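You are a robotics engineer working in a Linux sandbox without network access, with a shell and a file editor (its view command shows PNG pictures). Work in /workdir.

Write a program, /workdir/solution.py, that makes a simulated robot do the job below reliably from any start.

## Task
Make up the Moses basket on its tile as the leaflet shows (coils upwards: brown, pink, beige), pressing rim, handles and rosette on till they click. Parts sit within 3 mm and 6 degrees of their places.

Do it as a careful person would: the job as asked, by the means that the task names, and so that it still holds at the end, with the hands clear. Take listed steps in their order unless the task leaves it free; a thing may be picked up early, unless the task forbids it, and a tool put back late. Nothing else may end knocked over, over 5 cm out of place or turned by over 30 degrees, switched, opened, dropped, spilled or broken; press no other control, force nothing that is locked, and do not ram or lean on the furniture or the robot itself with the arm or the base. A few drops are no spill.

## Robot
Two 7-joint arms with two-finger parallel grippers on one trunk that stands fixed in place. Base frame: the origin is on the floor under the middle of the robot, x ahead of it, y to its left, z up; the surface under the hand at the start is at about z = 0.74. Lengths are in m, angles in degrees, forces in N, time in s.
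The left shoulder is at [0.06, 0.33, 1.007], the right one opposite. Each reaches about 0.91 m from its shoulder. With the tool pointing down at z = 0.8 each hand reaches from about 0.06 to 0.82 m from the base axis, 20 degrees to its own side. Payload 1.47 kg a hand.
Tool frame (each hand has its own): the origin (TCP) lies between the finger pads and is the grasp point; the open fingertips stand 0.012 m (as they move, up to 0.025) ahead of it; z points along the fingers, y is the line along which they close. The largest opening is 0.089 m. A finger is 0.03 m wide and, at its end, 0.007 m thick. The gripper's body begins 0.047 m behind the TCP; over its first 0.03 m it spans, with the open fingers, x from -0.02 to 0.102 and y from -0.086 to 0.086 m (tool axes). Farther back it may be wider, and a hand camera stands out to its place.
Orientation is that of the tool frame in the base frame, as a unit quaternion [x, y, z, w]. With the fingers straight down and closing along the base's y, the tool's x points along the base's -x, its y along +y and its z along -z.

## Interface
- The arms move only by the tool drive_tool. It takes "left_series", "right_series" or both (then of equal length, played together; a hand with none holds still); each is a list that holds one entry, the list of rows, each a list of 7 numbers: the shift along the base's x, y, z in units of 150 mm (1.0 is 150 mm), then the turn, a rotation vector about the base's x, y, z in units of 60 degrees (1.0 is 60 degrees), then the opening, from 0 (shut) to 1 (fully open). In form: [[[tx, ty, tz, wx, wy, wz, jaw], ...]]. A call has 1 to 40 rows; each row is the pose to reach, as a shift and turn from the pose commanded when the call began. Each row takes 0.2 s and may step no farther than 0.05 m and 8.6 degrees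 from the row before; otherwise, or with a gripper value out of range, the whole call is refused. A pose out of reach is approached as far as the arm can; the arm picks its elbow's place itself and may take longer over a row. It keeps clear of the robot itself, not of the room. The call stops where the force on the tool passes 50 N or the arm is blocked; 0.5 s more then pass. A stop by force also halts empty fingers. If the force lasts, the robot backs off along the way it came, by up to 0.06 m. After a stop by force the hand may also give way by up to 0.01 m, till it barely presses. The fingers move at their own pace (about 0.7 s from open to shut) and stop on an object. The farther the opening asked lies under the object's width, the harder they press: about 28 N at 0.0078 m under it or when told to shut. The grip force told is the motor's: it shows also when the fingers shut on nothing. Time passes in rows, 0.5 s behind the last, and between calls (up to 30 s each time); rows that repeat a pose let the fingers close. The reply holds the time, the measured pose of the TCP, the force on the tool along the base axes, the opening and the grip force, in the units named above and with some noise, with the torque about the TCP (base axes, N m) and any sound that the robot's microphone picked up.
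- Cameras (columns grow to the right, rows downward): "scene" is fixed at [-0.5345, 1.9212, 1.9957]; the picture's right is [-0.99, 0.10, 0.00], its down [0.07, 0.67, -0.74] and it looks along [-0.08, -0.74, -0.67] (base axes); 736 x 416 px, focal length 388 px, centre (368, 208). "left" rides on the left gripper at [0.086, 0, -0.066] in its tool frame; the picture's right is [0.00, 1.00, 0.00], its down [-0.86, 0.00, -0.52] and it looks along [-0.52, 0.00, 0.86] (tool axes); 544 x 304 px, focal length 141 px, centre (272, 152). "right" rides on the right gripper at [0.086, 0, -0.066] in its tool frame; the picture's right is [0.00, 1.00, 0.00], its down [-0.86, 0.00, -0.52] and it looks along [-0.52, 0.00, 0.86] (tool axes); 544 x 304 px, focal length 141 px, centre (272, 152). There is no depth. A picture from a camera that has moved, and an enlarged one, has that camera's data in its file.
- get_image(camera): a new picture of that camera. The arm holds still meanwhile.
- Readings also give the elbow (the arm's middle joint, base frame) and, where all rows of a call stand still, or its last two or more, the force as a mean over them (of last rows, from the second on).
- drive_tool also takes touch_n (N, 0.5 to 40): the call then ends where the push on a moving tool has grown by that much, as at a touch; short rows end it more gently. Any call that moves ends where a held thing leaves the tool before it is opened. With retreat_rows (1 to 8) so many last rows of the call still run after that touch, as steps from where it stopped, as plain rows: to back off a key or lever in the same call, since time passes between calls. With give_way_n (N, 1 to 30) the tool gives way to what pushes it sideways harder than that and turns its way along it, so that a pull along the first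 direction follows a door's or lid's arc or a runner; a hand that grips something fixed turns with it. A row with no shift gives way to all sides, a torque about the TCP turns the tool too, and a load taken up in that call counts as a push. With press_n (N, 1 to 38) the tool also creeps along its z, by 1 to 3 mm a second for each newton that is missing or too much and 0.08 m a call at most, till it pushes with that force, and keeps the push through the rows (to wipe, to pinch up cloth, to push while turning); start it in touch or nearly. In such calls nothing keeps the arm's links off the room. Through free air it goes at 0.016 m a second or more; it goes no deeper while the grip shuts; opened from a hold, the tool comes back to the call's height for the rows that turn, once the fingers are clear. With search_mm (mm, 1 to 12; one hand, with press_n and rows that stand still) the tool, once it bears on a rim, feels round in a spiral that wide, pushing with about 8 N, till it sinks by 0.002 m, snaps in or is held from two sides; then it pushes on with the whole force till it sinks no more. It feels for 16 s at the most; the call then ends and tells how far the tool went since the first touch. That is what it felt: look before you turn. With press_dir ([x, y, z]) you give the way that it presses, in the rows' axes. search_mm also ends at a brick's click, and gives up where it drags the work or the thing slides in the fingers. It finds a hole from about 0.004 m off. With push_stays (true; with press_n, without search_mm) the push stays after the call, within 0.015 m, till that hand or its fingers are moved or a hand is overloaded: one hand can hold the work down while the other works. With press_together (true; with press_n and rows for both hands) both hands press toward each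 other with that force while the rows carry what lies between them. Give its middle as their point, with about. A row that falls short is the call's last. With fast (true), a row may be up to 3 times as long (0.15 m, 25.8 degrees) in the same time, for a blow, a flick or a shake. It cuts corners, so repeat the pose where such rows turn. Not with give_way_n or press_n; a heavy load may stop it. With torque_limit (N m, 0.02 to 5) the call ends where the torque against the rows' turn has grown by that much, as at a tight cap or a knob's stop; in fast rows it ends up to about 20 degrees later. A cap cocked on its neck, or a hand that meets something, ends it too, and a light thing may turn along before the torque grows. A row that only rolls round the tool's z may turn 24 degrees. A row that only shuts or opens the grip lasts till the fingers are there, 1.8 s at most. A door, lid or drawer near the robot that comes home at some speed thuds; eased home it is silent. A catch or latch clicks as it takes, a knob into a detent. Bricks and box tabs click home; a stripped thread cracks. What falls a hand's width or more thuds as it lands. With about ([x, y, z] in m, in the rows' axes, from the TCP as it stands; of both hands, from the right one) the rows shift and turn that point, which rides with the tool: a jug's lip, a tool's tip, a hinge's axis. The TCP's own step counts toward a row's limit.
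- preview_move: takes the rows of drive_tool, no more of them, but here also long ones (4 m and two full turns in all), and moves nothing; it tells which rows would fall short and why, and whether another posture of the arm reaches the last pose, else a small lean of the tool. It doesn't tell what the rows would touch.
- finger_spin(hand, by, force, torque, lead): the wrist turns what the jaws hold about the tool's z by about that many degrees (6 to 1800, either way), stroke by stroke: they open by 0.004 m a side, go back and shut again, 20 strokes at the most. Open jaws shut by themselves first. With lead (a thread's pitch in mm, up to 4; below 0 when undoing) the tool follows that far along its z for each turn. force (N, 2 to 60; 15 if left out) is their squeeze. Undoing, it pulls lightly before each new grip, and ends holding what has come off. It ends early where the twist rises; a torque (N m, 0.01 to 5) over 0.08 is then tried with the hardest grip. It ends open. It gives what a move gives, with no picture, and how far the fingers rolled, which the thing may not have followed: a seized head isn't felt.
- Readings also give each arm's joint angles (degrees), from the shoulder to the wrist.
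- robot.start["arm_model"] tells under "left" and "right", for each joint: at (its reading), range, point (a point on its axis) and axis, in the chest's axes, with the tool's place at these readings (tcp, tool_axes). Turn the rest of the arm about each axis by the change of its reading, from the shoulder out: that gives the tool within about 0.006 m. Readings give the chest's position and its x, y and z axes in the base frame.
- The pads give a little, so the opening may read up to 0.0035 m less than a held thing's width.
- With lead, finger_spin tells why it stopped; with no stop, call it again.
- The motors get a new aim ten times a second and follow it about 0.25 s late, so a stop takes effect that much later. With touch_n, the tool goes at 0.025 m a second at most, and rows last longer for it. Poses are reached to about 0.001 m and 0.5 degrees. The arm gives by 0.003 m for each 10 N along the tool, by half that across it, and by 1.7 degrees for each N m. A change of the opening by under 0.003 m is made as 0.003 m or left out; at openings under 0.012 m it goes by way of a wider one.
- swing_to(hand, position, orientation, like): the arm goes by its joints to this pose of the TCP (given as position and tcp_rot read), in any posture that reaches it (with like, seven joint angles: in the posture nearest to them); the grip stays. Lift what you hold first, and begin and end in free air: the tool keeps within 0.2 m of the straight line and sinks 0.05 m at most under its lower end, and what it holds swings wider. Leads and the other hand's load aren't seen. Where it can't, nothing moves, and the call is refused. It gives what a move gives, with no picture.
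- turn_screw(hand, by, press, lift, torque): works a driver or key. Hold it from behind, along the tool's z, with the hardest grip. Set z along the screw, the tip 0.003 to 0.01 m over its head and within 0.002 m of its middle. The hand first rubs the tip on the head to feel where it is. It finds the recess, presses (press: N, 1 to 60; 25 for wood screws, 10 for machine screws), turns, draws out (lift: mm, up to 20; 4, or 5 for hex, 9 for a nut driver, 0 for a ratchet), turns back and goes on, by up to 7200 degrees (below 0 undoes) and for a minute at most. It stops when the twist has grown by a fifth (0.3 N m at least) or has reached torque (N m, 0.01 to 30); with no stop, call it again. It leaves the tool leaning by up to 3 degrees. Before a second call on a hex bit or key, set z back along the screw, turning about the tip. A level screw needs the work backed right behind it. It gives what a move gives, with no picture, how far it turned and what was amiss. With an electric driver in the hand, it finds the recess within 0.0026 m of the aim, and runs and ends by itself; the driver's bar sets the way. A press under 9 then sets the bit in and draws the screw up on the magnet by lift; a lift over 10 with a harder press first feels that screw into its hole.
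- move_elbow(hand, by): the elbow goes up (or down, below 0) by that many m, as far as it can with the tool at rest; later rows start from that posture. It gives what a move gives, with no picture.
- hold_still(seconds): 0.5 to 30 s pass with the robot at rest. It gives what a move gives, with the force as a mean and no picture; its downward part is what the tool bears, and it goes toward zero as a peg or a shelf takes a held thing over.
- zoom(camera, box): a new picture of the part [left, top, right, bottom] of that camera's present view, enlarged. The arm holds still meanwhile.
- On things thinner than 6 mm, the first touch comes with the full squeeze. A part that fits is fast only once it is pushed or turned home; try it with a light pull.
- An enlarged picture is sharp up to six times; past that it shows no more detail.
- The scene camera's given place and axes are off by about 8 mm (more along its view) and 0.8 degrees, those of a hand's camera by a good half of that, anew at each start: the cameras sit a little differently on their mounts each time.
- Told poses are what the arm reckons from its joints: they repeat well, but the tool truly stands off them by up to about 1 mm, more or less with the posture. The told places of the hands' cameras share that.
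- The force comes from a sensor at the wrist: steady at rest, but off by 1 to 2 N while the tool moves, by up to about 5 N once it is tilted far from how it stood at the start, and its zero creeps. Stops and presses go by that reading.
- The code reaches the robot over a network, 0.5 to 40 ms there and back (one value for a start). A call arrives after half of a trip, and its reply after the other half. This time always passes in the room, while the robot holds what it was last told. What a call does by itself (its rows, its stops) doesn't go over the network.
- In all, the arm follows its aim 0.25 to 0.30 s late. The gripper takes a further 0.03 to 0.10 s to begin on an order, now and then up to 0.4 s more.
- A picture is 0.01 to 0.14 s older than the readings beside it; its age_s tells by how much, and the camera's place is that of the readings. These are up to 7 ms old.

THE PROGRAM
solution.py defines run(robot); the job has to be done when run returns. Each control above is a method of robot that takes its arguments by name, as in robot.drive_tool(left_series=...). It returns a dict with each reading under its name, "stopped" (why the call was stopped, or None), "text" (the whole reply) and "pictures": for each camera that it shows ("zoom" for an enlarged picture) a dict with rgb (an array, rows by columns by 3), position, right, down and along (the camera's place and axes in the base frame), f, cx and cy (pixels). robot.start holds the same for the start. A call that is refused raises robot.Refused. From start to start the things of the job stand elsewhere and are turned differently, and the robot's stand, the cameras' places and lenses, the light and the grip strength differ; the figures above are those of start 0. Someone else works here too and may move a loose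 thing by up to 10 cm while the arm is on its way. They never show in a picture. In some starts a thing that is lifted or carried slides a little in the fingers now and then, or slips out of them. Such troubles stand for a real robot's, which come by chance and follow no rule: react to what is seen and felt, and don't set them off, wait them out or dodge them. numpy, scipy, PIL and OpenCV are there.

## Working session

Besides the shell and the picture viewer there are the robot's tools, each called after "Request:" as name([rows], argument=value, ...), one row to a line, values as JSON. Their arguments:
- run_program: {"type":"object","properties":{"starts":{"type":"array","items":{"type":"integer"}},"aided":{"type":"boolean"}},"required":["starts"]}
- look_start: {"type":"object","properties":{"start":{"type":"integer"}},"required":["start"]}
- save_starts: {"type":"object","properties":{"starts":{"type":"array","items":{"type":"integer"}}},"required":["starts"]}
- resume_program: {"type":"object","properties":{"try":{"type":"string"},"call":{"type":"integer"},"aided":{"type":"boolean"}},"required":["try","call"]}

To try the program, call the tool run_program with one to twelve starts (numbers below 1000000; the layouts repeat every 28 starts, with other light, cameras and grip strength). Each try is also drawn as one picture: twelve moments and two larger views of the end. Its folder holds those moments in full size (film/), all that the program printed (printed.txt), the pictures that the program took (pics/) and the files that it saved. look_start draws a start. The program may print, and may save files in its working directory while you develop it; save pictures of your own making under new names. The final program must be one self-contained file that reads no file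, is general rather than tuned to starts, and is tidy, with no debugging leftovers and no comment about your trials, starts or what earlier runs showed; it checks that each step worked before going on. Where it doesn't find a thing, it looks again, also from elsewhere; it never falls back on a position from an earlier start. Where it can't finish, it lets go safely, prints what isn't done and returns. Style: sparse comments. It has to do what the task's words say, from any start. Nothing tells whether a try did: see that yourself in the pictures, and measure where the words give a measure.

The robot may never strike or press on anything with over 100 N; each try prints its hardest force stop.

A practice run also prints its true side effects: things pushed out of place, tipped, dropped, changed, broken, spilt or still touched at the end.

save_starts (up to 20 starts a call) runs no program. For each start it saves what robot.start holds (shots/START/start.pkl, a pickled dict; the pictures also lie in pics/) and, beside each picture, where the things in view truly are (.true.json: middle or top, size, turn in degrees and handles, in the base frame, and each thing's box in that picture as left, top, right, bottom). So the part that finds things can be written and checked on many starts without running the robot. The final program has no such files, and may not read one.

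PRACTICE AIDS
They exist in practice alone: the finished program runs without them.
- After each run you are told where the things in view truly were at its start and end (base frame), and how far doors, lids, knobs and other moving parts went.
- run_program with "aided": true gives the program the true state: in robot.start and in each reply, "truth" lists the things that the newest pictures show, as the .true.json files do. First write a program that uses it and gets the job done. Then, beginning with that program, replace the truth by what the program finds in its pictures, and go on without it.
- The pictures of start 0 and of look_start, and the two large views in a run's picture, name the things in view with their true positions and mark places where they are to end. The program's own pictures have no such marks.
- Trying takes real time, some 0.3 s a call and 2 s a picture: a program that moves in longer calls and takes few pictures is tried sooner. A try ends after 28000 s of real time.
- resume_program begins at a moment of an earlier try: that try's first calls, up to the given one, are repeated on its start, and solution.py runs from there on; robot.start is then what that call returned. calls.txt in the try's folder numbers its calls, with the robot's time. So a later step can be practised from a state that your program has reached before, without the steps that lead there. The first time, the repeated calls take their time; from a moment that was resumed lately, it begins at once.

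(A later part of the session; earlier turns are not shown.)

```bash
cd /workdir && cat src/a_*.py src/b2_*.py src/c_*.py
```

```text
"""Makes up the Moses basket on its tile, finding every part with the hand cameras."""
import itertools

import cv2
import numpy as np
from scipy import ndimage
from scipy.spatial import cKDTree
from scipy.spatial.transform import Rotation

MM = 0.001
UP = np.array([0.0, 0.0, 1.0])


class Trouble(Exception):
    """A step did not work out."""


# ---------------------------------------------------------------- poses (4x4)

def shift(x=0.0, y=0.0, z=0.0):
    T = np.eye(4)
    T[:3, 3] = x, y, z
    return T


def turn(axis, degrees):
    T = np.eye(4)
    T[:3, :3] = Rotation.from_euler(axis, degrees, degrees=True).as_matrix()
    return T


def twist(v):
    T = shift(*v[:3])
    T[:3, :3] = Rotation.from_rotvec(v[3:6]).as_matrix()
    return T


def inv(T):
    out = np.eye(4)
    out[:3, :3] = T[:3, :3].T
    out[:3, 3] = -T[:3, :3].T @ T[:3, 3]
    return out


def apply(T, points):
    return np.asarray(points) @ T[:3, :3].T + T[:3, 3]


def rotvec(R):
    return Rotation.from_matrix(R[:3, :3]).as_rotvec()


def gap(A, B):
    """Distance in m and angle in degrees between two poses."""
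    return np.linalg.norm(A[:3, 3] - B[:3, 3]), np.degrees(np.linalg.norm(rotvec(inv(A) @ B)))


def yaw_of(T):
    return np.degrees(np.arctan2(T[1, 0], T[0, 0]))


def tilt_of(T):
    return np.degrees(np.arccos(np.clip(T[2, 2], -1, 1)))


def wrap(degrees, period=360.0):
    return (degrees + period / 2) % period - period / 2


def lifted(T, dz):
    return shift(z=dz) @ T


def at_height(T, z):
    return lifted(T, z - T[2, 3])


def level(x, y, z, yaw=0.0):
    return shift(x, y, z) @ turn('z', yaw)


def down(yaw=0.0, pitch=0.0):
    """Tool pointing down, its camera looking towards yaw; pitch leans the fingers that way."""
    return turn('z', yaw) @ turn('y', 180 - pitch)


MOUNT = shift(0.0863, 0.0, -0.0661) @ turn('y', -31.15) @ turn('z', 90)
WIDEST = 0.089


def fingertip(opening):
    """How far the fingertips stand ahead of the TCP; the linkage swings them forward as it shuts."""
    return np.sqrt(0.055 ** 2 - (opening / 2 - 0.0089) ** 2) - 0.03004


def gripper_boxes(shut, wide, margin=0.0, camera=False):
    """Boxes in the tool frame that hold the gripper at all openings from shut to wide."""
    tip = max(fingertip(shut), fingertip(wide))
    back = min(fingertip(shut), fingertip(wide))
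    boxes = []
    for x, y, z0, z1 in ((0.015, 0.007, back - 0.040, tip), (0.010, 0.0125, back - 0.040, tip - 0.005),
                         (0.016, 0.024, back - 0.058, tip - 0.037)):
        boxes += [((-x, shut / 2, z0), (x, wide / 2 + y, z1)), ((-x, -wide / 2 - y, z0), (x, -shut / 2, z1))]
    span = 0.05 + 0.4 * wide
    boxes += [((-0.016, -span, -0.08), (0.016, span, tip - 0.056))]
    if camera:
        boxes += [((-0.02, -0.055, -0.077), (0.104, 0.055, -0.047)), ((-0.045, -0.055, -0.25), (0.104, 0.055, -0.07))]
    return [(np.array(low) - margin, np.array(high) + margin) for low, high in boxes]


def box_corners(low, high):
    return np.array(np.meshgrid(*zip(low, high))).reshape(3, -1).T


# ---------------------------------------------------------------- shapes (given in mm)

class Shape:
    """A mesh of coloured sheets, each a grid of points that is closed along its first axis."""

    def __init__(self, *sheets):
        points, quads, edges, colours = [], [], [], []
        for grid, colour in sheets:
            n, m = grid.shape[:2]
            index = len(points) + np.arange(n * m).reshape(n, m)
            after, before = np.roll(index, -1, 0), np.roll(index, 1, 0)
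            closed = np.allclose(grid[:, 0], grid[:, -1])
            up = np.r_[1:m, 1 if closed else m - 2]
            under = np.r_[m - 2 if closed else 1, 0:m - 1]
            quads.append(np.stack([index[:, :-1], after[:, :-1], after[:, 1:], index[:, 1:]], -1))
            round_ = np.stack([index, after, index[:, up], after[:, up],
                               index[:, under], after[:, under]], -1)
            along = np.stack([a[:, s] for a in (index, after, before)
                              for s in (np.s_[:-1], np.s_[1:])], -1)
            edges += [round_[:, :m - closed], along]
            points += list(grid.reshape(-1, 3) * MM)
            colours += list(np.broadcast_to(colour, (n, m)).ravel())
        self.points, self.colours = np.array(points), np.array(colours)
        self.quads = np.vstack([q.reshape(-1, 4) for q in quads])
        self.edges = np.vstack([e.reshape(-1, 6) for e in edges])
        self.low, self.high = self.points.min(0), self.points.max(0)
        self.middle = (self.low + self.high) / 2
        self.radius = np.linalg.norm(self.points - self.middle, axis=1).max()
        self.cloud = self.sprinkle(max(0.8 * MM, self.radius / 65))

    def sprinkle(self, spacing):
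        """Points all over the surface."""
        cloud = []
        for a, b, c, d in self.points[self.quads]:
            n, m = (int(np.linalg.norm(side, axis=1).max() / spacing) + 1
                    for side in ([b - a, c - d], [d - a, c - b]))
            s, t = np.mgrid[0:n + 1, 0:m + 1].reshape(2, -1, 1) / np.reshape([n, m], (2, 1, 1))
            cloud.append((a + s * (b - a)) * (1 - t) + (d + s * (c - d)) * t)
        cloud = np.vstack(cloud)
        return cloud[np.unique(np.round(cloud / spacing), axis=0, return_index=True)[1]]


def oval(profile, colour, power=2.0, at=(0, 0), count=48):
    """Superellipses with the half axes and heights of a profile."""
    t = np.linspace(0, 2 * np.pi, count, endpoint=False)
    c, s = np.cos(t), np.sin(t)
    r = (np.abs(c) ** power + np.abs(s) ** power) ** (-1 / power)
    return np.stack([np.stack([at[0] + a * r * c, at[1] + b * r * s, z + 0 * t], -1)
                     for a, b, z in profile], 1), colour


def turned(profile, colour, at=(0, 0), z=0.0):
    return oval([(r, r, z + h) for r, h in profile], colour, at=at, count=16)


def ring(a, b, a_in, b_in, height, power, edge, colour):
    return oval([(a_in, b_in, 0), (a - edge, b - edge, 0), (a, b, edge), (a, b, height - edge),
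                 (a - edge, b - edge, height), (a_in, b_in, height), (a_in, b_in, 0)], colour, power)


def cushion(a, b, height, power, edge, colour):
    return oval([(0, 0, 0), (a - edge, b - edge, 0), (a, b, edge), (a, b, height - edge),
                 (a - 0.3 * edge, b - 0.3 * edge, height - 0.3 * edge), (a - edge, b - edge, height),
                 (a / 2, b / 2, height), (0, 0, height)], colour, power)


def pin(at, z, r=1.5, height=6.0, tip=0.8, taper=1.5, colour='wood'):
    return turned([(r, 0), (r, height - taper), (tip, height), (0, height)], colour, at, z)


def bead(at, r=4.1, height=9.0, foot=3.2, neck=2.7, low=1.5, high=1.7):
    return turned([(0, 0), (foot, 0), (r, low), (r, height - high), (neck, height), (0, height)],
                  'wood', at)


def arch(half, foot, spring, top, r):
    t = np.linspace(0, np.pi, 11)
    path = np.vstack([[half, foot], np.c_[half * np.cos(t), spring + (top - spring) * np.sin(t)],
                      [-half, foot]])
    out = np.vstack([[1, 0], np.c_[np.cos(t), np.sin(t)], [-1, 0]])
    rows = []
    for a in np.linspace(0, 2 * np.pi, 8, endpoint=False):
        xz = path + r * np.cos(a) * out
        rows.append(np.c_[xz[:, 0], np.full(len(xz), r * np.sin(a)), xz[:, 1]])
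    return np.array(rows), 'brown'


def canopy(half, pivot, rise, depth, front, back, power):
    rib = np.radians(np.linspace(back, 90, 9))
    t = np.linspace(0, np.pi, 17)
    c, s = np.cos(t), np.sin(t)
    r = (np.abs(c) ** power + np.abs(s) ** power) ** (-1 / power)
    rows = []
    for angles, less, lead in ((rib, 0.0, front), (rib[::-1], 2.0, front)):
        rows += [np.c_[lead * np.sin(a) - (depth - less) * r * s * np.cos(a), (half - less) * r * c,
                       pivot + (rise - less) * r * s * np.sin(a)] for a in angles]
    return np.array(rows), 'gingham'


def slab(a, b, height, colour):
    """A block that hangs from z = 0; only its upper edges have its colour."""
    corners = np.array([(-a, -b, 0), (a, -b, 0), (a, b, 0), (-a, b, 0)], float)
    rows = [corners * 0 - height * UP, corners - height * UP, corners, corners * 0]
    return np.stack(rows, 1), ['shade', 'shade', colour, colour]
```

```bash
cd /workdir && cat src/b_kin.py src/d_*.py
```

```text
# ---------------------------------------------------------------- kinematics

class Chain:
    """An arm's joints, to tell beforehand which poses it reaches and in which posture."""

    def __init__(self, model, chest):
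        self.at = np.radians(model['at'])
        self.low, self.high = np.radians(model['range']).T
        self.points = np.array(model['point']) + chest
        self.axes = np.array(model['axis'])
        self.axes /= np.linalg.norm(self.axes, axis=1)[:, None]
        self.cross = [np.cross(np.eye(3), a) for a in self.axes]
        self.tool = shift(*(np.array(model['tcp']) + chest))
        self.tool[:3, :3] = Rotation.from_matrix(np.array(model['tool_axes']).T).as_matrix()
        self.shoulder = self.points[0]
        self.sense = np.sign(self.axes[0, 2])
        self.roll_sense = np.sign(self.axes[6] @ self.tool[:3, 2])

    def forward(self, q):
        T = np.eye(4)
        points, axes = np.empty((7, 3)), np.empty((7, 3))
        for i, d in enumerate(q - self.at):
            points[i] = T[:3, :3] @ self.points[i] + T[:3, 3]
            axes[i] = T[:3, :3] @ self.axes[i]
            K, step = self.cross[i], np.eye(4)
            step[:3, :3] += np.sin(d) * K + (1 - np.cos(d)) * K @ K
            step[:3, 3] = self.points[i] - step[:3, :3] @ self.points[i]
            T = T @ step
        return T @ self.tool, points, axes

    def solve(self, target, margin=10.0):
        """The elbow-up posture for a pose, or None if it has no room to spare there."""
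        out = target[:3, 3] - 0.25 * target[:3, 2] - self.shoulder
        if np.linalg.norm(out) > 0.76:
            return None
        q = np.radians([0.0, 10.0, 0.0, 100.0, 0.0, 70.0, 0.0])
        q[0] = self.sense * np.arctan2(out[1], out[0])
        rest = inv(self.forward(q)[0]) @ target
        q[6] = self.roll_sense * np.arctan2(rest[1, 0] - rest[0, 1], rest[0, 0] + rest[1, 1])
        free = [0, 1, 3, 4, 5, 6]
        for _ in range(40):
            T, points, axes = self.forward(q)
            error = np.r_[target[:3, 3] - T[:3, 3], 0.3 * rotvec(target @ inv(T))]
            if np.linalg.norm(error) < 0.5 * MM:
                break
            J = np.vstack([np.cross(axes, T[:3, 3] - points).T, 0.3 * axes.T])[:, free]
            step = np.linalg.solve(J.T @ J + 1e-4 * np.eye(6), J.T @ error)
            q[free] += step * min(1.0, 0.4 / np.abs(step).max())
        else:
            return None
        q = (q + np.pi) % (2 * np.pi) - np.pi
        room = np.degrees(np.minimum(q - self.low, self.high - q)).min()
        if room < margin or np.linalg.norm(points[4] - self.shoulder) > self.stretch:
            return None
        return q

    @property
    def stretch(self):
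        upper, fore = self.points[3] - self.points[0], self.points[4] - self.points[3]
        return np.linalg.norm(upper) + np.linalg.norm(fore) - 0.008


# ---------------------------------------------------------------- pictures and outlines

class Picture:
    """A hand camera's picture with the camera's corrected place."""

    def __init__(self, data, fix, opening, cast):
        self.rgb = np.asarray(data['rgb']).astype(np.float32)
        self.f, self.centre = data['f'], np.array([data['cx'], data['cy']]) - 0.5
        self.told = shift(*data['position'])
        axes = np.array([data['right'], data['down'], data['along']]).T
        self.told[:3, :3] = Rotation.from_matrix(axes).as_matrix()
        self.tool = self.told @ inv(MOUNT)
        self.camera = self.told @ fix
        self.opening = opening
        self.size = np.array(self.rgb.shape[1::-1])
        self.cast = colour_cast(self.rgb, cast)

    def pixels(self, local):
        return self.centre + self.f * local[..., :2] / np.maximum(local[..., 2:], 0.01)

    def project(self, points):
        return self.pixels(apply(inv(self.camera), points))

    def inside(self, uv, margin=0.0):
        return ((uv >= margin) & (uv <= self.size - 1 - margin)).all(-1)

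    def ground(self, z):
        """The corners of the box on a level plane that the picture covers."""
        uv = box_corners((0, 0, 1), (*self.size, 1))[:, :2]
        rays = np.c_[(uv - self.centre) / self.f, np.ones(len(uv))] @ self.camera[:3, :3].T
        ways = rays[:, :2] / np.maximum(-rays[:, 2:], 0.1) * (self.camera[2, 3] - z)
        xy = self.camera[:2, 3] + np.clip(ways, -0.4, 0.4)
        return xy.min(0), xy.max(0)

    def sample(self, uv, image=None):
        return cv2.remap(self.rgb if image is None else image, uv.astype(np.float32), None,
                         cv2.INTER_LINEAR, borderMode=cv2.BORDER_REPLICATE)

    def finger_mask(self):
        mask = np.zeros(self.rgb.shape[:2], np.uint8)
        if self.opening is not None:
            for low, high in gripper_boxes(self.opening, self.opening, 1.2 * MM):
                uv = self.project(apply(self.tool, box_corners(low, high)))
                cv2.fillConvexPoly(mask, cv2.convexHull(np.round(uv).astype(np.int32)), 1)
        return mask


def tone(rgb, weight=0.35):
    """Log brightness (weighted) and the two log colour ratios."""
    r, g, b = np.moveaxis(np.log(rgb + 8.0), -1, 0)
    return np.stack([weight * (r + g + b) / 3, r - g, b - g], -1)


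def colour_cast(rgb, otherwise):
    """How the light and the camera tint a picture, judged by the green board."""
    shades = tone(cv2.blur(rgb, (5, 5))[::4, ::4], 0.0).reshape(-1, 3)
    green = shades[(shades[:, 1] < -0.09) & (shades[:, 2] < -0.06)]
    return np.median(green, 0) - (0, -0.19, -0.17) if len(green) > 0.08 * len(shades) else otherwise


def paint(size, polygons, depths, values):
    image = np.full(size[::-1], -1, np.int32)
    polygons = np.round(np.clip(polygons, -4000, 4000) * 8).astype(np.int32)
    for i in np.argsort(-depths):
        cv2.fillConvexPoly(image, polygons[i], int(values[i]), shift=3)
    return image


def outline(shape, pose, picture, others=(), spacing=1.0 * MM):
    """Points on a shape's visible outline: edge indices, shares along them and outward normals."""
    to_camera = inv(picture.camera)
    local = apply(to_camera @ pose, shape.points)
    uv = picture.pixels(local)
    e = shape.edges
    along = uv[e[:, 1]] - uv[e[:, 0]]
    length = np.linalg.norm(along, axis=1)
    normal = np.c_[along[:, 1], -along[:, 0]] / np.maximum(length, 1e-9)[:, None]
    middle = (uv[e[:, 0]] + uv[e[:, 1]]) / 2
    one, two = (np.sum(((uv[e[:, k]] + uv[e[:, k + 1]]) / 2 - middle) * normal, 1) for k in (2, 4))
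    folds = np.flatnonzero((one * two > 0) & (length > 1e-3))
    scale = picture.f / local[:, 2].mean()
    ends = np.cumsum(length[folds])
    steps = np.arange(0.5, ends[-1] / (spacing * scale)) * spacing * scale
    k = np.searchsorted(ends, steps)
    edge, share = folds[k], ((ends[k] - steps) / length[folds[k]])[:, None]
    normal = -normal[edge] * np.sign(one[edge])[:, None]
    point = local[e[edge, 0]] * (1 - share) + local[e[edge, 1]] * share
    where = picture.pixels(point)

    faces = np.vstack([local[shape.quads]] + [apply(to_camera @ T, s.points)[s.quads] for s, T in others])
    ids = paint(picture.size, picture.pixels(faces), faces[:, :, 2].mean(1), np.arange(len(faces)))
    outside = np.clip(np.round(where + 2.0 * normal).astype(int), 0, picture.size - 1)
    face = ids[outside[:, 1], outside[:, 0]]
    plane = np.cross(faces[face, 2] - faces[face, 0], faces[face, 3] - faces[face, 1])
    ray = np.c_[(outside - picture.centre) / picture.f, np.ones(len(face))]
    depth = np.sum(plane * faces[face].mean(1), 1) / (np.sum(plane * ray, 1) + 1e-15)
    depth = np.clip(depth, faces[face, :, 2].min(1), faces[face, :, 2].max(1))
    own = face < len(shape.quads)
    alike = own & (shape.colours[shape.quads[face * own, 0]] == shape.colours[e[edge, 0]])
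    keep = (face < 0) | ((depth > point[:, 2] + 0.5 * MM) & ~alike)
    keep &= picture.inside(where, 4) & (picture.finger_mask()[outside[:, 1], outside[:, 0]] == 0)
    return edge[keep], share[keep], normal[keep]


def find_edges(picture, where, normal, colours, reach, scale):
    """Searches along the normals for where each colour ends; gives offsets in px and strengths."""
    width = int(np.clip(round(0.8 * MM * scale), 2, 5))
    n = int(np.ceil(reach * scale)) + width + 1
    s = np.arange(-n, n + 1, dtype=float)
    tangent = normal[:, ::-1] * [1, -1]
    lines = where[:, None] + s[None, :, None] * normal[:, None]
    rgb = np.mean([picture.sample(lines + t * 0.3 * MM * scale * tangent[:, None])
                   for t in (-2, -1, 0, 1, 2)], 0)
    total = np.cumsum(np.pad(rgb, ((0, 0), (1, 0), (0, 0))), 1)
    means = (total[:, width:] - total[:, :-width]) / width
    inner, outer = means[:, :-width - 1], means[:, width + 1:]
    s = s[width:-width]
    score = np.zeros(inner.shape[:2])
    for colour in set(colours):
        mine = colours == colour
        weight = 0.6 if colour in ('wood', 'white') else 0.3
        own = np.median(tone(inner[mine, 0 if colour in ('marble', 'green') else len(s) // 2 - 1], weight), 0)
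        apart = [np.linalg.norm(tone(side[mine], weight) - own, axis=-1) for side in (outer, inner)]
        score[mine] = np.minimum(apart[0], 0.6) - np.minimum(apart[1], 0.6)
    best = np.argmax(score * np.exp(-0.5 * (s / (reach * scale)) ** 2), 1)
    rows = np.arange(len(best))
    contrast = inner[rows, best] - outer[rows, best]
    slope = -np.gradient(np.einsum('nsc,nc->ns', rgb, contrast), axis=1)[:, width:-width]
    slope = np.maximum(slope, 0) ** 2 + 1e-6
    offset = s[best]
    for _ in range(3):
        w = slope * np.exp(-0.5 * ((s - offset[:, None]) / (0.6 * width)) ** 2)
        offset = (w * s).sum(1) / w.sum(1)
    return offset, score[rows, best]


def match(shape, pose, picture, reach, others=(), only=None):
    """Outline points of a shape and where the picture shows them."""
    edge, share, normal = outline(shape, pose, picture, others, min(1.0 * MM, shape.radius / 30))
    colours = shape.colours[shape.edges[edge, 0]]
    if only is not None:
        edge, share, normal, colours = (a[np.isin(colours, only)] for a in (edge, share, normal, colours))
    if len(edge) < 8:
        return None
    ends = shape.edges[edge, :2]
    points = shape.points[ends[:, 0]] * (1 - share) + shape.points[ends[:, 1]] * share
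    where = picture.project(apply(pose, points))
    scale = picture.f / apply(inv(picture.camera) @ pose, shape.middle)[2]
    offset, strength = find_edges(picture, where, normal, colours, reach, scale)
    return dict(picture=picture, points=points, normal=normal, scale=scale, ends=ends, share=share,
                seen=where + offset[:, None] * normal, weight=np.clip((strength - 0.03) / 0.15, 0, 1))


def misfit(m, pixels):
    """Distances in mm between matched outline points and their edges."""
    return np.sum((pixels - m['seen']) * m['normal'], 1) / m['scale'] / MM


def adjust(v, place, matches, reach, noise):
    """Robust steps on the unknowns v, each expected within about 1 of 0; place(v) is the shape's pose.

    Gives v and the share of the outline that then lies on an edge.
    """
    if not matches:
        return v, 0.0

    def errors(v):
        T = place(v)
        return np.concatenate([misfit(m, m['picture'].project(apply(T, m['points']))) for m in matches])

    weight = np.concatenate([m['weight'] for m in matches])
    for _ in range(5):
        r = errors(v)
        J = np.stack([(errors(v + d) - r) / 1e-3 for d in 1e-3 * np.eye(len(v))], 1)
        w = weight / (1 + (r / (0.35 * reach)) ** 2) ** 2 / (noise * reach) ** 2
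        v = v - np.linalg.solve(J.T @ (J * w[:, None]) + np.eye(len(v)), J.T @ (w * r) + v)
    return v, float(np.mean((np.abs(errors(v)) < max(0.5, 0.6 * reach)) & (weight > 0.2)))


def fit(shape, pose, pictures, slack, reaches=(3, 2, 1.2, 0.8, 0.8), others=(), only=None, axes=np.eye(4)):
    """Refines a pose on outlines. slack: its expected error along (mm) and about (degrees) some axes."""
    slack = np.r_[np.array(slack[:3]) * MM, np.radians(slack[3:])]
    middle = shift(*(apply(pose, shape.middle) - axes[:3, 3])) @ axes

    def place(v):
        return middle @ twist(v * slack) @ inv(middle) @ pose

    v, quality = np.zeros(6), 0.0
    for reach in reaches:
        matches = [match(shape, place(v), p, reach * MM, others, only) for p in pictures]
        v, quality = adjust(v, place, [m for m in matches if m], reach, 0.6)
    return place(v), quality
```

```bash
cd /workdir && cat src/e_*.py
```

```text
# ---------------------------------------------------------------- the kit, as on the leaflet

class Part:
    """seat: its place on the tile (x points to the foot end); period: the turn that leaves it alike;
    entry: how far above its seat it meets the pins or the lining."""

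    def __init__(self, name, shape, colour, seat, period=180, lying=np.eye(4), click=False):
        self.name, self.shape, self.colour, self.period, self.click = name, shape, colour, period, click
        self.seat = shift(*np.array(seat) * MM)
        self.lying = lying @ shift(*-shape.middle)
        self.bedding = name in ('mattress', 'quilt', 'pillow')
        guide = 5.0 if shape is LINING else LINING_TOP if seat[2] < RIM_TOP else PIN_TOP
        self.entry = (guide - seat[2]) * MM
        self.pose = None
        self.placed = False

    def alike(self, pose):
        return [pose @ turn('z', yaw) for yaw in range(0, 360, self.period)]

    def nearest(self, pose, to):
        return min(self.alike(pose), key=lambda T: gap(T, to)[1])


LINING_TOP, RIM_TOP, PIN_TOP = 39.5, 39.6, 45.7
RIM_PINS = [(x, side * y) for x, y in ((-27.0, 23.4), (-10.0, 26.05), (10.0, 26.05)) for side in (1, -1)]
RIM_PINS.append((49.3, 0.0))

TILE = Shape(slab(75, 55, 10, 'marble'), *[pin((x, 0), 0, 2.0, 5.0, 1.2, 1.5, 'brass') for x in (-22, 22)])
BOARD = Shape(slab(390, 160, 9, 'green'))
LINING = Shape(oval([(0, 0, 0), (46.4, 24.3, 0), (47.4, 25.3, 1), (47.4, 25.3, 4.5), (46.4, 24.3, 5.5),
                     (44, 22, 5.5), (44, 22, 21), (44, 22, 37), (42.6, 20.6, 39.3), (41.2, 19.2, 39.3),
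                     (41, 19, 21), (41, 19, 5), (0, 0, 5)], 'brown', 2.4))
RIM = Shape(ring(53.07, 29.66, 44.8, 22.8, 7.2, 2.4, 0.3, 'brown'), *[pin(at, 7.2) for at in RIM_PINS])
HOOD = Shape(bead((0, 23.35)), bead((0, -23.35)), canopy(23.64, 9.06, 23.12, 24.57, 0.87, -12.31, 2.07))
HANDLE = Shape(bead((10, 0)), bead((-10, 0)), arch(9.85, 9.0, 14.63, 25.78, 1.79))
ROSETTE = Shape(turned([(0, 0), (6, 0), (6, 6), (6.1, 9), (4, 10.2), (2, 11.3), (0, 11.5)], 'blue'))


def coil(a, b, colour):
    return Shape(ring(a, b, 44.8, 22.8, 8.1, 2.4, 0.3, colour))


def kit():
    return [
        Part('lining', LINING, 'brown', (0, 0, 0)),
        Part('brown coil', coil(48.87, 26.81, 'brown'), 'brown', (0, 0, 4.9)),
        Part('pink coil', coil(50.2, 27.72, 'pink'), 'pink', (0, 0, 13.9)),
        Part('beige coil', coil(51.36, 28.53, 'beige'), 'beige', (0, 0, 22.9)),
        Part('rim', RIM, 'brown', (0, 0, 32.05), 360, click=True),
        Part('mattress', Shape(cushion(40, 18, 18.6, 2.44, 2.2, 'white')), 'white', (0, 0, 5)),
        Part('quilt', Shape(cushion(22.85, 16.38, 8.7, 3.68, 2, 'gingham')), 'gingham', (9.3, 0, 23.6)),
        Part('pillow', Shape(cushion(7.92, 12.3, 10, 3.9, 2.5, 'white')), 'white', (-26.7, 0, 23.6)),
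        Part('hood', HOOD, 'ribbed', (-27, 0, RIM_TOP), 360, turn('y', -4)),
        Part('first handle', HANDLE, 'twine', (0, 26.05, RIM_TOP), 180, turn('x', 97), True),
        Part('second handle', HANDLE, 'twine', (0, -26.05, RIM_TOP), 180, turn('x', 97), True),
        Part('rosette', ROSETTE, 'blue', (49.3, 0, RIM_TOP), 30, click=True)]


class Bench:
    """The table, the board and the tile that the parts lie on."""

    def __init__(self, board, tile=None):
        self.board, self.tile = board, tile
        self.table = board[2, 3] + BOARD.low[2]

    def height(self, points):
        z = np.full(points.shape[:-1], self.table)
        for shape, pose in ((BOARD, self.board), (TILE, self.tile)):
            if pose is not None:
                z[(np.abs(apply(inv(pose), points)[..., :2]) < shape.high[:2]).all(-1)] = pose[2, 3]
        return z

    def edges(self):
        """Points along the upper edges of the board and the tile."""
        s = np.linspace(0, 1, 200)[:, None, None]
        rounds = [apply(pose, shape.points[2:16:4]) for shape, pose in ((BOARD, self.board), (TILE, self.tile))]
        return np.vstack([(c + s * (np.roll(c, 1, 0) - c)).reshape(-1, 3) for c in rounds])

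    def before_leaflet(self, points):
        """How far points are in front of the leaflet, which leans back behind the board."""
        local = apply(inv(self.board), points)
        return BOARD.high[1] + 0.012 + 0.6 * np.maximum(local[..., 2], 0) - local[..., 1]

    def holds(self, xy):
        """Which places are on or near the board, where parts may lie."""
        local = apply(inv(self.board), np.c_[xy, np.zeros(len(xy))])
        return (np.abs(local[:, 0]) < BOARD.high[0] + 0.15) & (np.abs(local[:, 1] + 0.12) < BOARD.high[1] + 0.12)

    def rest(self, part, xy, yaw):
        """How a part lies there: flat, or leaning on an edge."""
        T = turn('z', yaw) @ part.lying
        points, at = apply(T, part.shape.points[::1 + len(part.shape.points) // 300]), np.r_[xy, 0.0]
        leans = np.eye(3)[None]
        if np.ptp(self.height(points + at)) > 0:
            axes = np.vstack([self.board[:3, :2].T, -self.board[:3, :2].T])
            leans = Rotation.from_rotvec(np.outer(np.radians(np.arange(0, 42, 1.5)), axes)
                                         .reshape(-1, 3)).as_matrix()
        points = points @ leans.transpose(0, 2, 1) + at
        heights = (self.height(points) - points[..., 2]).max(1)
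        best = np.argmin(heights)
        pose = shift(*xy, heights[best])
        pose[:3, :3] = leans[best]
        return pose @ T


# ---------------------------------------------------------------- finding parts by colour and silhouette

UNSEEN = (0.25, 0.4)


def ramp(values, low, high):
    return np.clip((values - low) / (high - low), 0, 1)


def evidence(picture, colour):
    """How much each pixel looks like a colour, and how little like the ground round such a part."""
    shade = tone(cv2.GaussianBlur(picture.rgb, (0, 0), 1.0), 1.0) - picture.cast
    light, red, blue = np.moveaxis(shade, -1, 0)
    pink = ramp(red + 0.55 * blue, 0.07, 0.15)
    green = ramp(-red, 0.02, 0.11)
    warmth = red - blue + 0.3 * (np.log(140) - light)
    warm = ramp(warmth, 0.22, 0.38) * (1 - pink) * (1 - green)
    like = {'green': green * ramp(-blue, 0.03, 0.09),
            'blue': ramp(blue - red, 0.04, 0.14) * ramp(blue, -0.08, -0.02),
            'pink': ramp(red + 0.55 * blue, 0.1, 0.3),
            'gingham': pink,
            'ribbed': np.minimum(pink + 0.8 * warm, 1),
            'white': (1 - green) * (1 - pink) * (1 - ramp(warmth, 0.3, 0.45)),
            'beige': warm * (1 - 0.5 * ramp(warmth, 0.6, 0.8)),
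            'brown': warm * ramp(warmth, 0.25, 0.6),
            'twine': warm}[colour]
    both = np.stack([like, 1 - green if colour == 'white' else like], -1)
    return np.where(picture.finger_mask()[..., None], UNSEEN, both).astype(np.float32)


def on_plane(picture, points, z):
    """Where the rays to some points meet a level plane."""
    eye = picture.camera[:3, 3]
    return eye[:2] + (points[:, :2] - eye[:2]) * (eye[2] - z) / (eye[2] - points[:, 2:])


def plan_view(picture, image, centre, half, z, cell):
    """Evidence as maps of a level plane, indexed [x, y], and the place of their first cell."""
    x, y = (c + cell * np.arange(-int(h / cell), int(h / cell) + 1) for c, h in zip(centre, half))
    uv = picture.project(np.stack(np.broadcast_arrays(x[:, None], y[None], z), -1))
    maps = np.where(picture.inside(uv)[..., None], picture.sample(uv, image), UNSEEN)
    return maps.astype(np.float32), np.array([x[0], y[0]])


def stencil(xy, cell):
    """Weights for a silhouette and, negative, for a band round it, and the place of their first cell."""
    corner = xy.min(0) - 6 * cell
    cells = np.round((xy - corner) / cell).astype(int)
    inside = np.zeros(cells.max(0) + 7, np.uint8)
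    inside[cells[:, 0], cells[:, 1]] = 1
    away = cv2.distanceTransform(1 - inside, cv2.DIST_L2, 3) * cell
    band = (away > 1.1 * MM) & (away < 5 * MM)
    return np.stack([inside / inside.sum(), band / -band.sum()], -1).astype(np.float32), corner


def middle_of(part, pose):
    return apply(pose, part.shape.middle)


def spot(part, picture, bench, count=3):
    """The likeliest poses of a part in a picture, as (score, pose), best first."""
    image, shape = evidence(picture, part.colour), part.shape
    z = bench.board[2, 3] + apply(part.lying, shape.points)[:, 2].max()
    low, high = picture.ground(z)
    cell = (2 if shape.radius > 0.03 else 1.5) * MM
    maps, corner = plan_view(picture, image, (low + high) / 2, (high - low) / 2 + shape.radius + 0.015, z, cell)
    yaws = np.arange(0, {HANDLE: 360, RIM: 180, ROSETTE: 1}.get(shape, part.period), 15)
    best = np.zeros(maps.shape[:2], np.float32)
    for yaw in yaws:
        weights, start = stencil(apply(turn('z', yaw) @ part.lying, shape.cloud)[:, :2], cell)
        scores = cv2.matchTemplate(maps, weights, cv2.TM_CCORR)
        i, j = np.round(-start / cell).astype(int)
        window = best[i:i + scores.shape[0], j:j + scores.shape[1]]
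        np.maximum(window, scores, out=window)
    peaks = np.argwhere((best == ndimage.maximum_filter(best, int(0.8 * shape.radius / cell))) & (best > 0.2))
    peaks = corner + cell * peaks[np.argsort(-best[peaks[:, 0], peaks[:, 1]])]
    found = []
    for xy in peaks[bench.holds(peaks)][:count]:
        maps, first = plan_view(picture, image, xy, (shape.radius + 0.07,) * 2, z, MM)

        def slide(xy, yaw, reach):
            weights, start = stencil(on_plane(picture, apply(bench.rest(part, xy, yaw), shape.cloud), z), MM)
            low = np.round((start - first) / MM).astype(int) - reach
            high = low + weights.shape[:2] + 2 * reach
            if min(low) < 0 or (high > maps.shape[:2]).any():
                return 0.0, xy, yaw
            scores = cv2.matchTemplate(maps[low[0]:high[0], low[1]:high[1]], weights, cv2.TM_CCORR)
            _, score, _, at = cv2.minMaxLoc(scores)
            return score, xy + first + (low + at[::-1]) * MM - start, yaw

        score, at, yaw = max((slide(xy, yaw, 14) for yaw in yaws), key=lambda r: r[0])
        for step in (6, 2):
            score, at, yaw = max((slide(at, yaw + d, 5) for d in (0, -step, step)), key=lambda r: r[0])
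        found.append((score, bench.rest(part, at, yaw)))
    return sorted(found, key=lambda r: -r[0])


def pin_score(rim, pictures):
    """How light the pictures are at the tips of the rim's pins that tell its two ends apart."""
    tips = apply(rim, [(x * MM, y * MM, 0.0117) for x, y in RIM_PINS if abs(x) > 20])
    return sum(np.log(p.sample(p.project(tips)[None], cv2.blur(p.rgb, (3, 3))) + 8).sum() for p in pictures)


def footprint(shape, pose):
    return cv2.convexHull((apply(pose, shape.points)[:, :2] / MM).astype(np.float32))


def overlap(one, two):
    return cv2.intersectConvexConvex(one, two)[0] > 0.25 * min(cv2.contourArea(one), cv2.contourArea(two))


def sort_out(parts, pictures, bench, taken):
    """Gives each part the pose that explains the pictures best, no two on the same spot."""
    seen, choices = {}, [(0.0, [], list(taken))]
    for part in parts:
        if part.shape not in seen:
            found = sorted((r for p in pictures for r in spot(part, p, bench)), key=lambda r: -r[0])
            seen[part.shape] = [(score, T, footprint(part.shape, T)) for score, T in found[:10] if score > 0.3]
        grown = [(total, poses + [None], spots) for total, poses, spots in choices]
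        grown += [(total + score, poses + [T], spots + [area])
                  for total, poses, spots in choices for score, T, area in seen[part.shape]
                  if not any(overlap(area, other) for other in spots)]
        choices = sorted(grown, key=lambda c: -c[0])[:150]
    return choices[0][1]


def leftovers(pictures, bench, known):
    """Points on whatever else stands on the board, such as its spare pins."""
    cell, z, views = 2 * MM, bench.board[2, 3] + 2 * MM, []
    for picture in pictures:
        image = evidence(picture, 'twine')
        maps, corner = plan_view(picture, image, bench.board[:2, 3], (0.2, 0.43), z, cell)
        views.append(np.where(maps[..., 0] == maps[..., 1], maps[..., 0], np.inf))
    warm = np.min(views, 0)
    xy = corner + cell * np.argwhere(np.isfinite(warm) & (warm > 0.15))
    points = np.c_[xy, np.full(len(xy), z + 4 * MM)]
    keep = (np.abs(apply(inv(bench.board), points)[:, :2]) < BOARD.high[:2] - 8 * MM).all(1)
    for area in known:
        keep &= [cv2.pointPolygonTest(area, tuple(p / MM), True) < -12 for p in xy]
    return points[keep]


def find_board(pictures, z):
    """The pose of the green board, its y axis pointing away from the robot."""
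    cell, green = 3 * MM, 0.0
    for picture in pictures:
        maps, corner = plan_view(picture, evidence(picture, 'green'), (0.6, 0.0), (0.4, 0.8), z, cell)
        green = np.maximum(green, maps[..., 0])
    labels, count = ndimage.label(ndimage.binary_opening(green > 0.6, iterations=2))
    if count:
        cells = np.argwhere(labels == 1 + np.argmax(np.bincount(labels.ravel())[1:]))
        centre, size, angle = cv2.minAreaRect(cells.astype(np.float32))
        if np.allclose(np.sort(size)[::-1] * cell, 2 * BOARD.high[:2], atol=0.04):
            return level(*(corner + cell * np.array(centre)), z, wrap(angle + 90 * (size[0] > size[1]), 180) - 90)
    return None


def calibrate(pictures, tile, z_slack):
    """Finds how a camera sits on its mount, and the tile's pose, from views of the tile."""
    slack = np.r_[[6 * MM] * 3, np.radians([0.7] * 3), 0.02, 0.02, z_slack, np.radians([0.03, 0.03, 5])]

    def place(v):
        for picture in pictures:
            picture.camera = picture.told @ twist(v[:6] * slack[:6])
        return tile @ twist(v[6:] * slack[6:])

    v, quality = np.zeros(12), 0.0
    for reach in (14, 8, 4, 2, 1.2, 0.8, 0.8):
        only = ('marble', 'brass') if reach < 3 else ('marble',)
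        matches = [match(TILE, place(v), p, reach * MM, only=only) for p in pictures]
        v, quality = adjust(v, place, [m for m in matches if m], reach, 2.0)
    return twist(v[:6] * slack[:6]), place(v), quality
```

```bash
cd /workdir && cat src/f_*.py src/g_*.py src/h_*.py
```

```text
# ---------------------------------------------------------------- one arm

GIVE = 0.7 * MM


def between(A, B, step=0.045, spin=0.0):
    """Poses from A to B in steps that a row allows, turning by spin degrees about the vertical on the way."""
    rest = rotvec(turn('z', -spin) @ B @ inv(A))
    way = B[:3, 3] - A[:3, 3]
    count = max(1, int(np.ceil(max(np.linalg.norm(way) / step,
                                   (abs(spin) + np.degrees(np.linalg.norm(rest))) / 8.0))))
    poses = []
    for s in np.arange(1, count + 1) / count:
        T = turn('z', s * spin) @ twist(np.r_[0, 0, 0, s * rest]) @ A
        T[:3, 3] = A[:3, 3] + s * way
        poses.append(T)
    return poses


def camera_view(point, yaw, pitch, distance, aside=0.0):
    """Tool pose whose camera sees a point from this distance, aside degrees towards the fingers."""
    tool = down(yaw, pitch)
    ray = tool @ MOUNT @ turn('x', -aside)
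    return shift(*(np.asarray(point) - ray[:3, 3] - distance * ray[:3, 2])) @ tool


class Hand:
    """aim is the pose last commanded, pose the one last read; load is a held part and its pose in the tool."""

    def __init__(self, robot, side):
        self.robot, self.side = robot, side
        self.outward = 1 if side == 'left' else -1
        self.chain = Chain(robot.start['arm_model'][side], np.array(robot.start['chest position']))
        self.home = shift(0.3, 0.035 + 0.415 * self.outward, 1.08) @ down(180)
        self.fix, self.cast = np.eye(4), np.zeros(3)
        self.asked, self.load, self.snapped, self.slipped = WIDEST, None, False, False
        self.read(robot.start)
        self.aim = self.pose

    def read(self, reply):
        self.pose = shift(*reply[self.side + '_position'])
        self.pose[:3, :3] = Rotation.from_quat(reply[self.side + '_tcp_rot']).as_matrix()
        self.opening = reply[self.side + '_opening']
        self.squeeze = reply[self.side + '_grasp_force']
        self.force = np.array(reply[self.side + '_contact_force'])
        self.joints = np.radians(reply[self.side + '_joint angles'])
        self.snapped |= any(word in reply.get('text', '') for word in ('snap', 'click'))
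        self.slipped |= 'left the tool' in (reply.get('stopped') or '')
        self.reply = reply

    def reaches(self, *poses):
        return all(T[1, 3] * self.outward > 0.1 - 0.55 * T[0, 3] and self.chain.solve(T) is not None
                   for T in poses)

    def drive(self, poses, settle=2, **options):
        """Plays poses as rows; tells whether the hand got to the last one."""
        poses = list(poses) + list(poses[-1:]) * settle
        while poses:
            rows = []
            for T in poses[:40]:
                way, spin = T[:3, 3] - self.aim[:3, 3], np.degrees(rotvec(T @ inv(self.aim)))
                if np.linalg.norm(spin) > 165:
                    break
                rows.append([*(way / 0.15).tolist(), *(spin / 60).tolist(), float(self.asked / WIDEST)])
            self.read(self.robot.drive_tool(**{self.side + '_series': [rows]}, **options))
            self.aim, poses = poses[len(rows) - 1], poses[len(rows):]
            distance, angle = gap(self.aim, self.pose)
            if (self.reply['stopped'] or 'out of reach' in self.reply['text'] or angle > 5
                    or distance > 0.015 + GIVE * np.linalg.norm(self.force)):
                self.aim = self.pose
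                return False
        return True

    def line(self, target, step=0.045, **options):
        return self.drive(between(self.aim, target, step), **options)

    def creep(self, target, step=0.002):
        """Goes down to a pose, taking up on the way what the arm stands off sideways; gives that share."""
        self.line(lifted(target, 0.003), step)
        self.line(shift(*(target - self.pose)[:2, 3] * 0.7) @ target, step)
        return shift(*(self.aim - target)[:2, 3])

    def press(self):
        """Pushes straight down from a touch till something snaps. The arm bends outwards, which is taken up."""
        start, touch = self.aim, self.pose
        outwards = (start[:3, 3] - self.chain.shoulder) * (1, 1, 0)
        slant = UP + 0.33 * outwards / np.linalg.norm(outwards)
        for _ in range(20):
            step = 0.25 * MM * self.force * (1, 1, 0) - 2 * MM * slant
            if self.snapped or not self.line(shift(*step) @ self.aim, MM, settle=3) or self.force[2] > 41:
                break
            slid = self.pose[:3, 3] - touch[:3, 3]
            if np.linalg.norm(slid[:2]) > 0.003 or slid[2] < -0.008:
                break
        self.line(at_height(start, self.pose[2, 3]), 0.004, settle=3)

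    def rest(self, seconds=0.5):
        self.read(self.robot.hold_still(seconds=seconds))

    def spin_to(self, target):
        """The turn about the vertical that takes the wrist to a pose without meeting its end stop."""
        q = self.chain.solve(target, margin=3.0)
        if q is None:
            return None
        bearing = [np.arctan2(*(T[:3, 3] - self.chain.shoulder)[1::-1]) for T in (self.aim, target)]
        needed = np.degrees(bearing[1] - bearing[0] - self.chain.roll_sense * (q[6] - self.joints[6]))
        R = target @ inv(self.aim)
        return needed + wrap(np.degrees(np.arctan2(R[1, 0] - R[0, 1], R[0, 0] + R[1, 1])) - needed)

    def swing(self, target):
        """Goes by the joints into the elbow-up posture; for use in free air."""
        q = self.chain.solve(target, margin=3.0)
        if q is None:
            return False
        try:
            self.read(self.robot.swing_to(
                hand=self.side, position=target[:3, 3].tolist(), like=np.degrees(q).tolist(),
                orientation=Rotation.from_matrix(target[:3, :3]).as_quat().tolist()))
        except self.robot.Refused:
            return False
        arrived = gap(target, self.pose)[0] < 0.003 and not self.reply['stopped']
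        self.aim = target if arrived else self.pose
        return arrived

    def jaws(self, opening):
        self.asked = float(np.clip(opening, 0.0, WIDEST))
        self.drive([self.aim], settle=1)

    def look(self, point, span):
        """An enlarged picture that shows about span m round a point."""
        local = apply(inv(self.pose @ MOUNT @ self.fix), point)
        whole = self.robot.start['pictures'][self.side]
        size = np.array(whole['rgb'].shape[1::-1])
        half = size / 2 / np.clip(size[1] * local[2] / (whole['f'] * span), 1.0, 6.0)
        middle = np.array([whole['cx'], whole['cy']]) + whole['f'] * local[:2] / max(local[2], 0.01)
        middle = np.clip(middle, half, size - half)
        reply = self.robot.zoom(camera=self.side, box=np.r_[middle - half, middle + half].tolist())
        picture = Picture(reply['pictures']['zoom'], self.fix, self.opening, self.cast)
        self.cast = picture.cast
        return picture


# ---------------------------------------------------------------- grips

class Grip:
    """The tool's pose in a part's frame, the part's width there and the opening to come in with.

    Built in a frame, in mm: the pads meet at (x, y) and their lowest corner is at the height tips.
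    """

    def __init__(self, x, y, tips, width, yaw, pitch=0.0, spare=12.0, frame=np.eye(4)):
        self.width, self.wide, self.pitch = width * MM, min((width + spare) * MM, WIDEST), pitch
        slope = np.tan(np.radians(abs(pitch))) + 1e-9
        ahead = (min(30 / np.hypot(1, slope), 5 / slope) - 5 * slope) / 2
        side = 1 if pitch >= 0 else -1
        self.tool = (frame @ level(x * MM, y * MM, tips * MM, yaw) @ shift(-side * ahead * MM) @ down(0, pitch)
                     @ shift(-side * 0.015, 0, -fingertip(self.width)))


def fitting_grips(part):
    """Upright grips, the camera at the foot end, that leave the fingers clear of the basket."""
    shape = part.shape
    width, top = 2 * shape.high[1] / MM, shape.high[2] / MM
    if shape is ROSETTE:
        return [Grip(0, 0, 4.0, 12, 180)]
    if shape is HANDLE:
        return [Grip(0, 0, 10.8, 3.6, 180, spare=10)]
    if shape is HOOD:
        return [Grip(-4, 0, 2.0, width, 180)]
    if shape is LINING:
        return [Grip(0, 0, 18.0, 44, 180, spare=16)]
    if part.bedding:
        return [Grip(0, 0, top - 5.5, width, 180)]
    return [Grip(0, 0, 1.5, width, 180), Grip(0, 0, 3.0, width, 180, spare=7)]


def bead_grips(x, pitches, yaws):
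    """Grips across the beads of a handle that lies on either face; at yaw 0 its arch points away from the camera."""
    frames = [turn('z', face) @ turn('y', -90) @ turn('x', 90) for face in (0, 180)]
    return [Grip(x, 0, -3.0, 28.2, yaw, pitch, 8, frame) for pitch in pitches for yaw in yaws for frame in frames]


def moving_grips(part):
    """Any grip that will do to move a part to a better place, the simplest first."""
    shape = part.shape
    length, width, top = 2 * shape.high[0] / MM, 2 * shape.high[1] / MM, shape.high[2] / MM
    pitches = (0, 12, 22, 32, 42)
    if shape is HANDLE:
        return bead_grips(4.5, pitches + (-12, -22, -32), (0, 180))
    if shape is ROSETTE:
        holds = [(0, 0, 1.5, 12, yaw) for yaw in range(0, 180, 30)]
    elif shape is HOOD:
        holds = [(0, 0, 1.2, width, 0), (-11, 0, 6.0, 25, 90)]
    elif part.bedding:
        holds = [(0, 0, 1.5, width, 0), (0, 0, 1.5, length, 90)]
    else:
        a, b, tips, width = (42.5, 20.5, 22.0, 44) if shape is LINING else (
            (length / 2 + 44.8) / 2, (width / 2 + 22.8) / 2, 1.5, width)
        holds = [(0, 0, tips, width, 0)]
        for t in np.radians(np.arange(0, 360, 30)):
            c, s = np.cos(t), np.sin(t)
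            r = (abs(c) ** 2.4 + abs(s) ** 2.4) ** (-1 / 2.4)
            normal = np.arctan2(np.sign(s) * abs(s) ** 1.4 / b, np.sign(c) * abs(c) ** 1.4 / a)
            holds.append((a * r * c, b * r * s, tips, width / 2 - 19, np.degrees(normal) + 90))
    return [Grip(x, y, tips, size, yaw + flip, pitch)
            for group in (holds[:1], holds[1:]) for pitch in pitches
            for x, y, tips, size, yaw in group for flip in (0, 180)]


# ---------------------------------------------------------------- what is where, and what is free

VIEW = 0.09


def touches(tool, boxes, points):
    local = apply(inv(tool), points)
    local = local[(np.abs(local) < 0.12).all(1)]
    return any(((local > low) & (local < high)).all(1).any() for low, high in boxes)


class Scene:
    """The parts and the bench as last seen, and the moves that they leave room for."""

    def __init__(self, hands):
        self.hands, self.parts = hands, kit()
        self.bench, self.clutter = None, np.empty((0, 3))

    def bodies(self, but=None):
        """Shapes and poses of the parts that lie about or are built in."""
        held = [hand.load[0] for hand in self.hands if hand.load]
        return [(p.shape, p.pose) for p in self.parts if p.pose is not None and p is not but and p not in held]

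    def things(self, but=None):
        return np.vstack([apply(pose, shape.cloud[::7]) for shape, pose in self.bodies(but)] + [self.clutter])

    def fits(self, tool, shut, wide, things, room=3 * MM, under=0.4 * MM):
        """Whether the gripper has room there, beside things and above the bench."""
        boxes = gripper_boxes(shut, wide, under, True)
        corners = apply(tool, np.vstack([box_corners(*box) for box in boxes]))
        return ((corners[:, 2] > self.bench.height(corners)).all()
                and self.bench.before_leaflet(corners).min() > 6 * MM
                and not touches(tool, boxes, self.bench.edges())
                and not touches(tool, gripper_boxes(shut, wide, room, True), things))

    def can_grip(self, hand, pose, grip, things):
        tool = pose @ grip.tool
        return hand.reaches(tool, lifted(tool, VIEW)) and self.fits(tool, grip.width, grip.wide, things)

    def seat(self, part):
        """Where a part goes, judged from the one that it sits on."""
        lining, rim = self.parts[0], self.parts[4]
        base = rim if part.seat[2, 3] >= RIM_TOP * MM else lining
        if part is base or not base.placed:
            return self.bench.tile @ part.seat
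        return base.pose @ inv(base.seat) @ part.seat

    def fitters(self, part):
        tool = self.seat(part) @ fitting_grips(part)[0].tool
        return [hand for hand in self.hands if hand.reaches(tool, lifted(tool, VIEW))]

    def direct(self, part, pose, things):
        """A hand, a pose of the part and a grip with which it can be taken from there and fitted."""
        if part.shape is HANDLE:
            hands = [hand for hand in self.hands if set(self.fitters(part)) - {hand}][::-1]
            grips = bead_grips(-7.0, (0,), (0,))[:1]
        else:
            hands, grips = self.fitters(part), fitting_grips(part)
        for hand in hands:
            for grip in grips:
                for T in part.alike(pose):
                    if (T @ grip.tool)[2, 2] < -0.8 and self.can_grip(hand, T, grip, things):
                        return hand, T, grip
        return None

    def free_spots(self, part, near, things):
        """Flat places with room round them, as (x, y), the handiest first."""
        reach = part.shape.radius + 0.02
        xy = np.mgrid[0.36:0.74:0.02, -0.44:0.45:0.02].reshape(2, -1).T
        ring_ = reach * np.exp(1j * np.linspace(0, 2 * np.pi, 24))[:, None].view(float)
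        ground = self.bench.height(np.pad(xy[:, None] + ring_, ((0, 0), (0, 0), (0, 1))))
        on_board = np.abs(ground - self.bench.board[2, 3]).max(1) < MM
        on_table = np.abs(ground - self.bench.table).max(1) < MM
        good = (on_board | on_table) & self.bench.holds(xy) & (cKDTree(things[:, :2]).query(xy)[0] > reach)
        pale = part.colour in ('white', 'beige', 'twine')
        cost = (np.linalg.norm(xy - near, axis=1) + 0.7 * np.linalg.norm(xy - self.bench.tile[:2, 3], axis=1)
                + (0.6 if pale else 0.1) * on_table)
        return xy[good][np.argsort(cost[good])]

    def better_place(self, hand, part, held, wide, things):
        """Where a hand can lay down a part, held like that, so that it can be fitted from there."""
        for xy in self.free_spots(part, hand.pose[:2, 3] if hand.load else part.pose[:2, 3], things)[:150]:
            if not any(np.linalg.norm(xy - h.chain.shoulder[:2]) < 0.68 for h in self.takers(part)):
                continue
            bearing = np.degrees(np.arctan2(*(xy - hand.chain.shoulder[:2])[::-1]))
            poses = [T for yaw in range(0, min(part.period * 2, 360), 30)
                     for T in part.alike(self.bench.rest(part, xy, yaw)) if (T @ inv(held))[2, 2] < -0.6]
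            for T in sorted(poses, key=lambda T: abs(wrap(yaw_of(T @ inv(held)) - bearing))):
                tool = T @ inv(held)
                if (hand.reaches(tool, lifted(tool, VIEW)) and self.fits(tool, wide - 0.01, wide, things, under=0.0)
                        and all(self.direct(part, shift(*xy) @ turn('z', d) @ shift(*-xy) @ T, things)
                                for d in (0, 15, -15))):
                    return T
        return None

    def takers(self, part):
        fitters = self.fitters(part)
        return [hand for hand in self.hands if set(fitters) - {hand}] if part.shape is HANDLE else fitters

    def plan(self, part):
        """How to take a part: hand, the part's pose, grip, and whether it can be fitted in that grip."""
        things = self.things(part)
        way = self.direct(part, part.pose, things)
        if way:
            return *way, True
        hands = sorted(self.hands, key=lambda hand: np.linalg.norm(part.pose[:3, 3] - hand.chain.shoulder))
        for grip in moving_grips(part):
            for hand in hands:
                if ((part.pose @ grip.tool)[2, 2] < -0.6 and self.can_grip(hand, part.pose, grip, things)
                        and self.better_place(hand, part, inv(grip.tool), grip.wide, things) is not None):
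                    return hand, part.pose, grip, False
        return None

    def route(self, hand, target):
        """Poses that take a hand up, across and down to a target, no higher than need be."""
        start, things = hand.aim, self.things()
        spin = hand.spin_to(target)
        if spin is None:
            return None
        middle = (start[:3, 3] + target[:3, 3]) / 2 - hand.chain.shoulder
        via = hand.chain.shoulder + middle * min(1.0, 0.52 / np.linalg.norm(middle[:2]))
        lowest = min(start[2, 3], target[2, 3])
        for rise in (0.0, 0.015, 0.03, 0.05, 0.075, 0.1, 0.14, 0.2):
            A, B = (at_height(T, max(T[2, 3], lowest + rise)) for T in (start, target))
            C, D = (shift(*(np.r_[via[:2], max(A[2, 3], B[2, 3])] - T[:3, 3])) @ T for T in (A, B))
            for turning in (spin, spin - 360 * np.sign(spin)):
                for across in (between(A, B, 0.035, turning),
                               between(A, C, 0.035) + between(C, D, spin=turning) + between(D, B, 0.035)):
                    if self.passable(hand, [A] + across, things):
                        return between(start, A) + across + between(B, target, 0.03)
        return None

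    def passable(self, hand, poses, things):
        tree = cKDTree(things) if hand.load and len(things) else None
        shut, wide = sorted((hand.opening, hand.opening if hand.load else hand.asked))
        for A, B in zip(poses, poses[1:]):
            for T in between(A, B, 0.012):
                if not self.fits(T, shut, wide, things, 5 * MM, 4 * MM):
                    return False
                if hand.load:
                    points = apply(T @ hand.load[1], hand.load[0].shape.cloud[::9])
                    if (points[:, 2] - self.bench.height(points)).min() < 4 * MM or (
                            tree and tree.query(points, distance_upper_bound=4 * MM)[0].min() < 1):
                        return False
        roll = hand.joints[6]
        for T in poses:
            q = hand.chain.solve(T, margin=2.0)
            if q is None or abs(q[6] - roll) > 2.0:
                return False
            roll = q[6]
        return True
```

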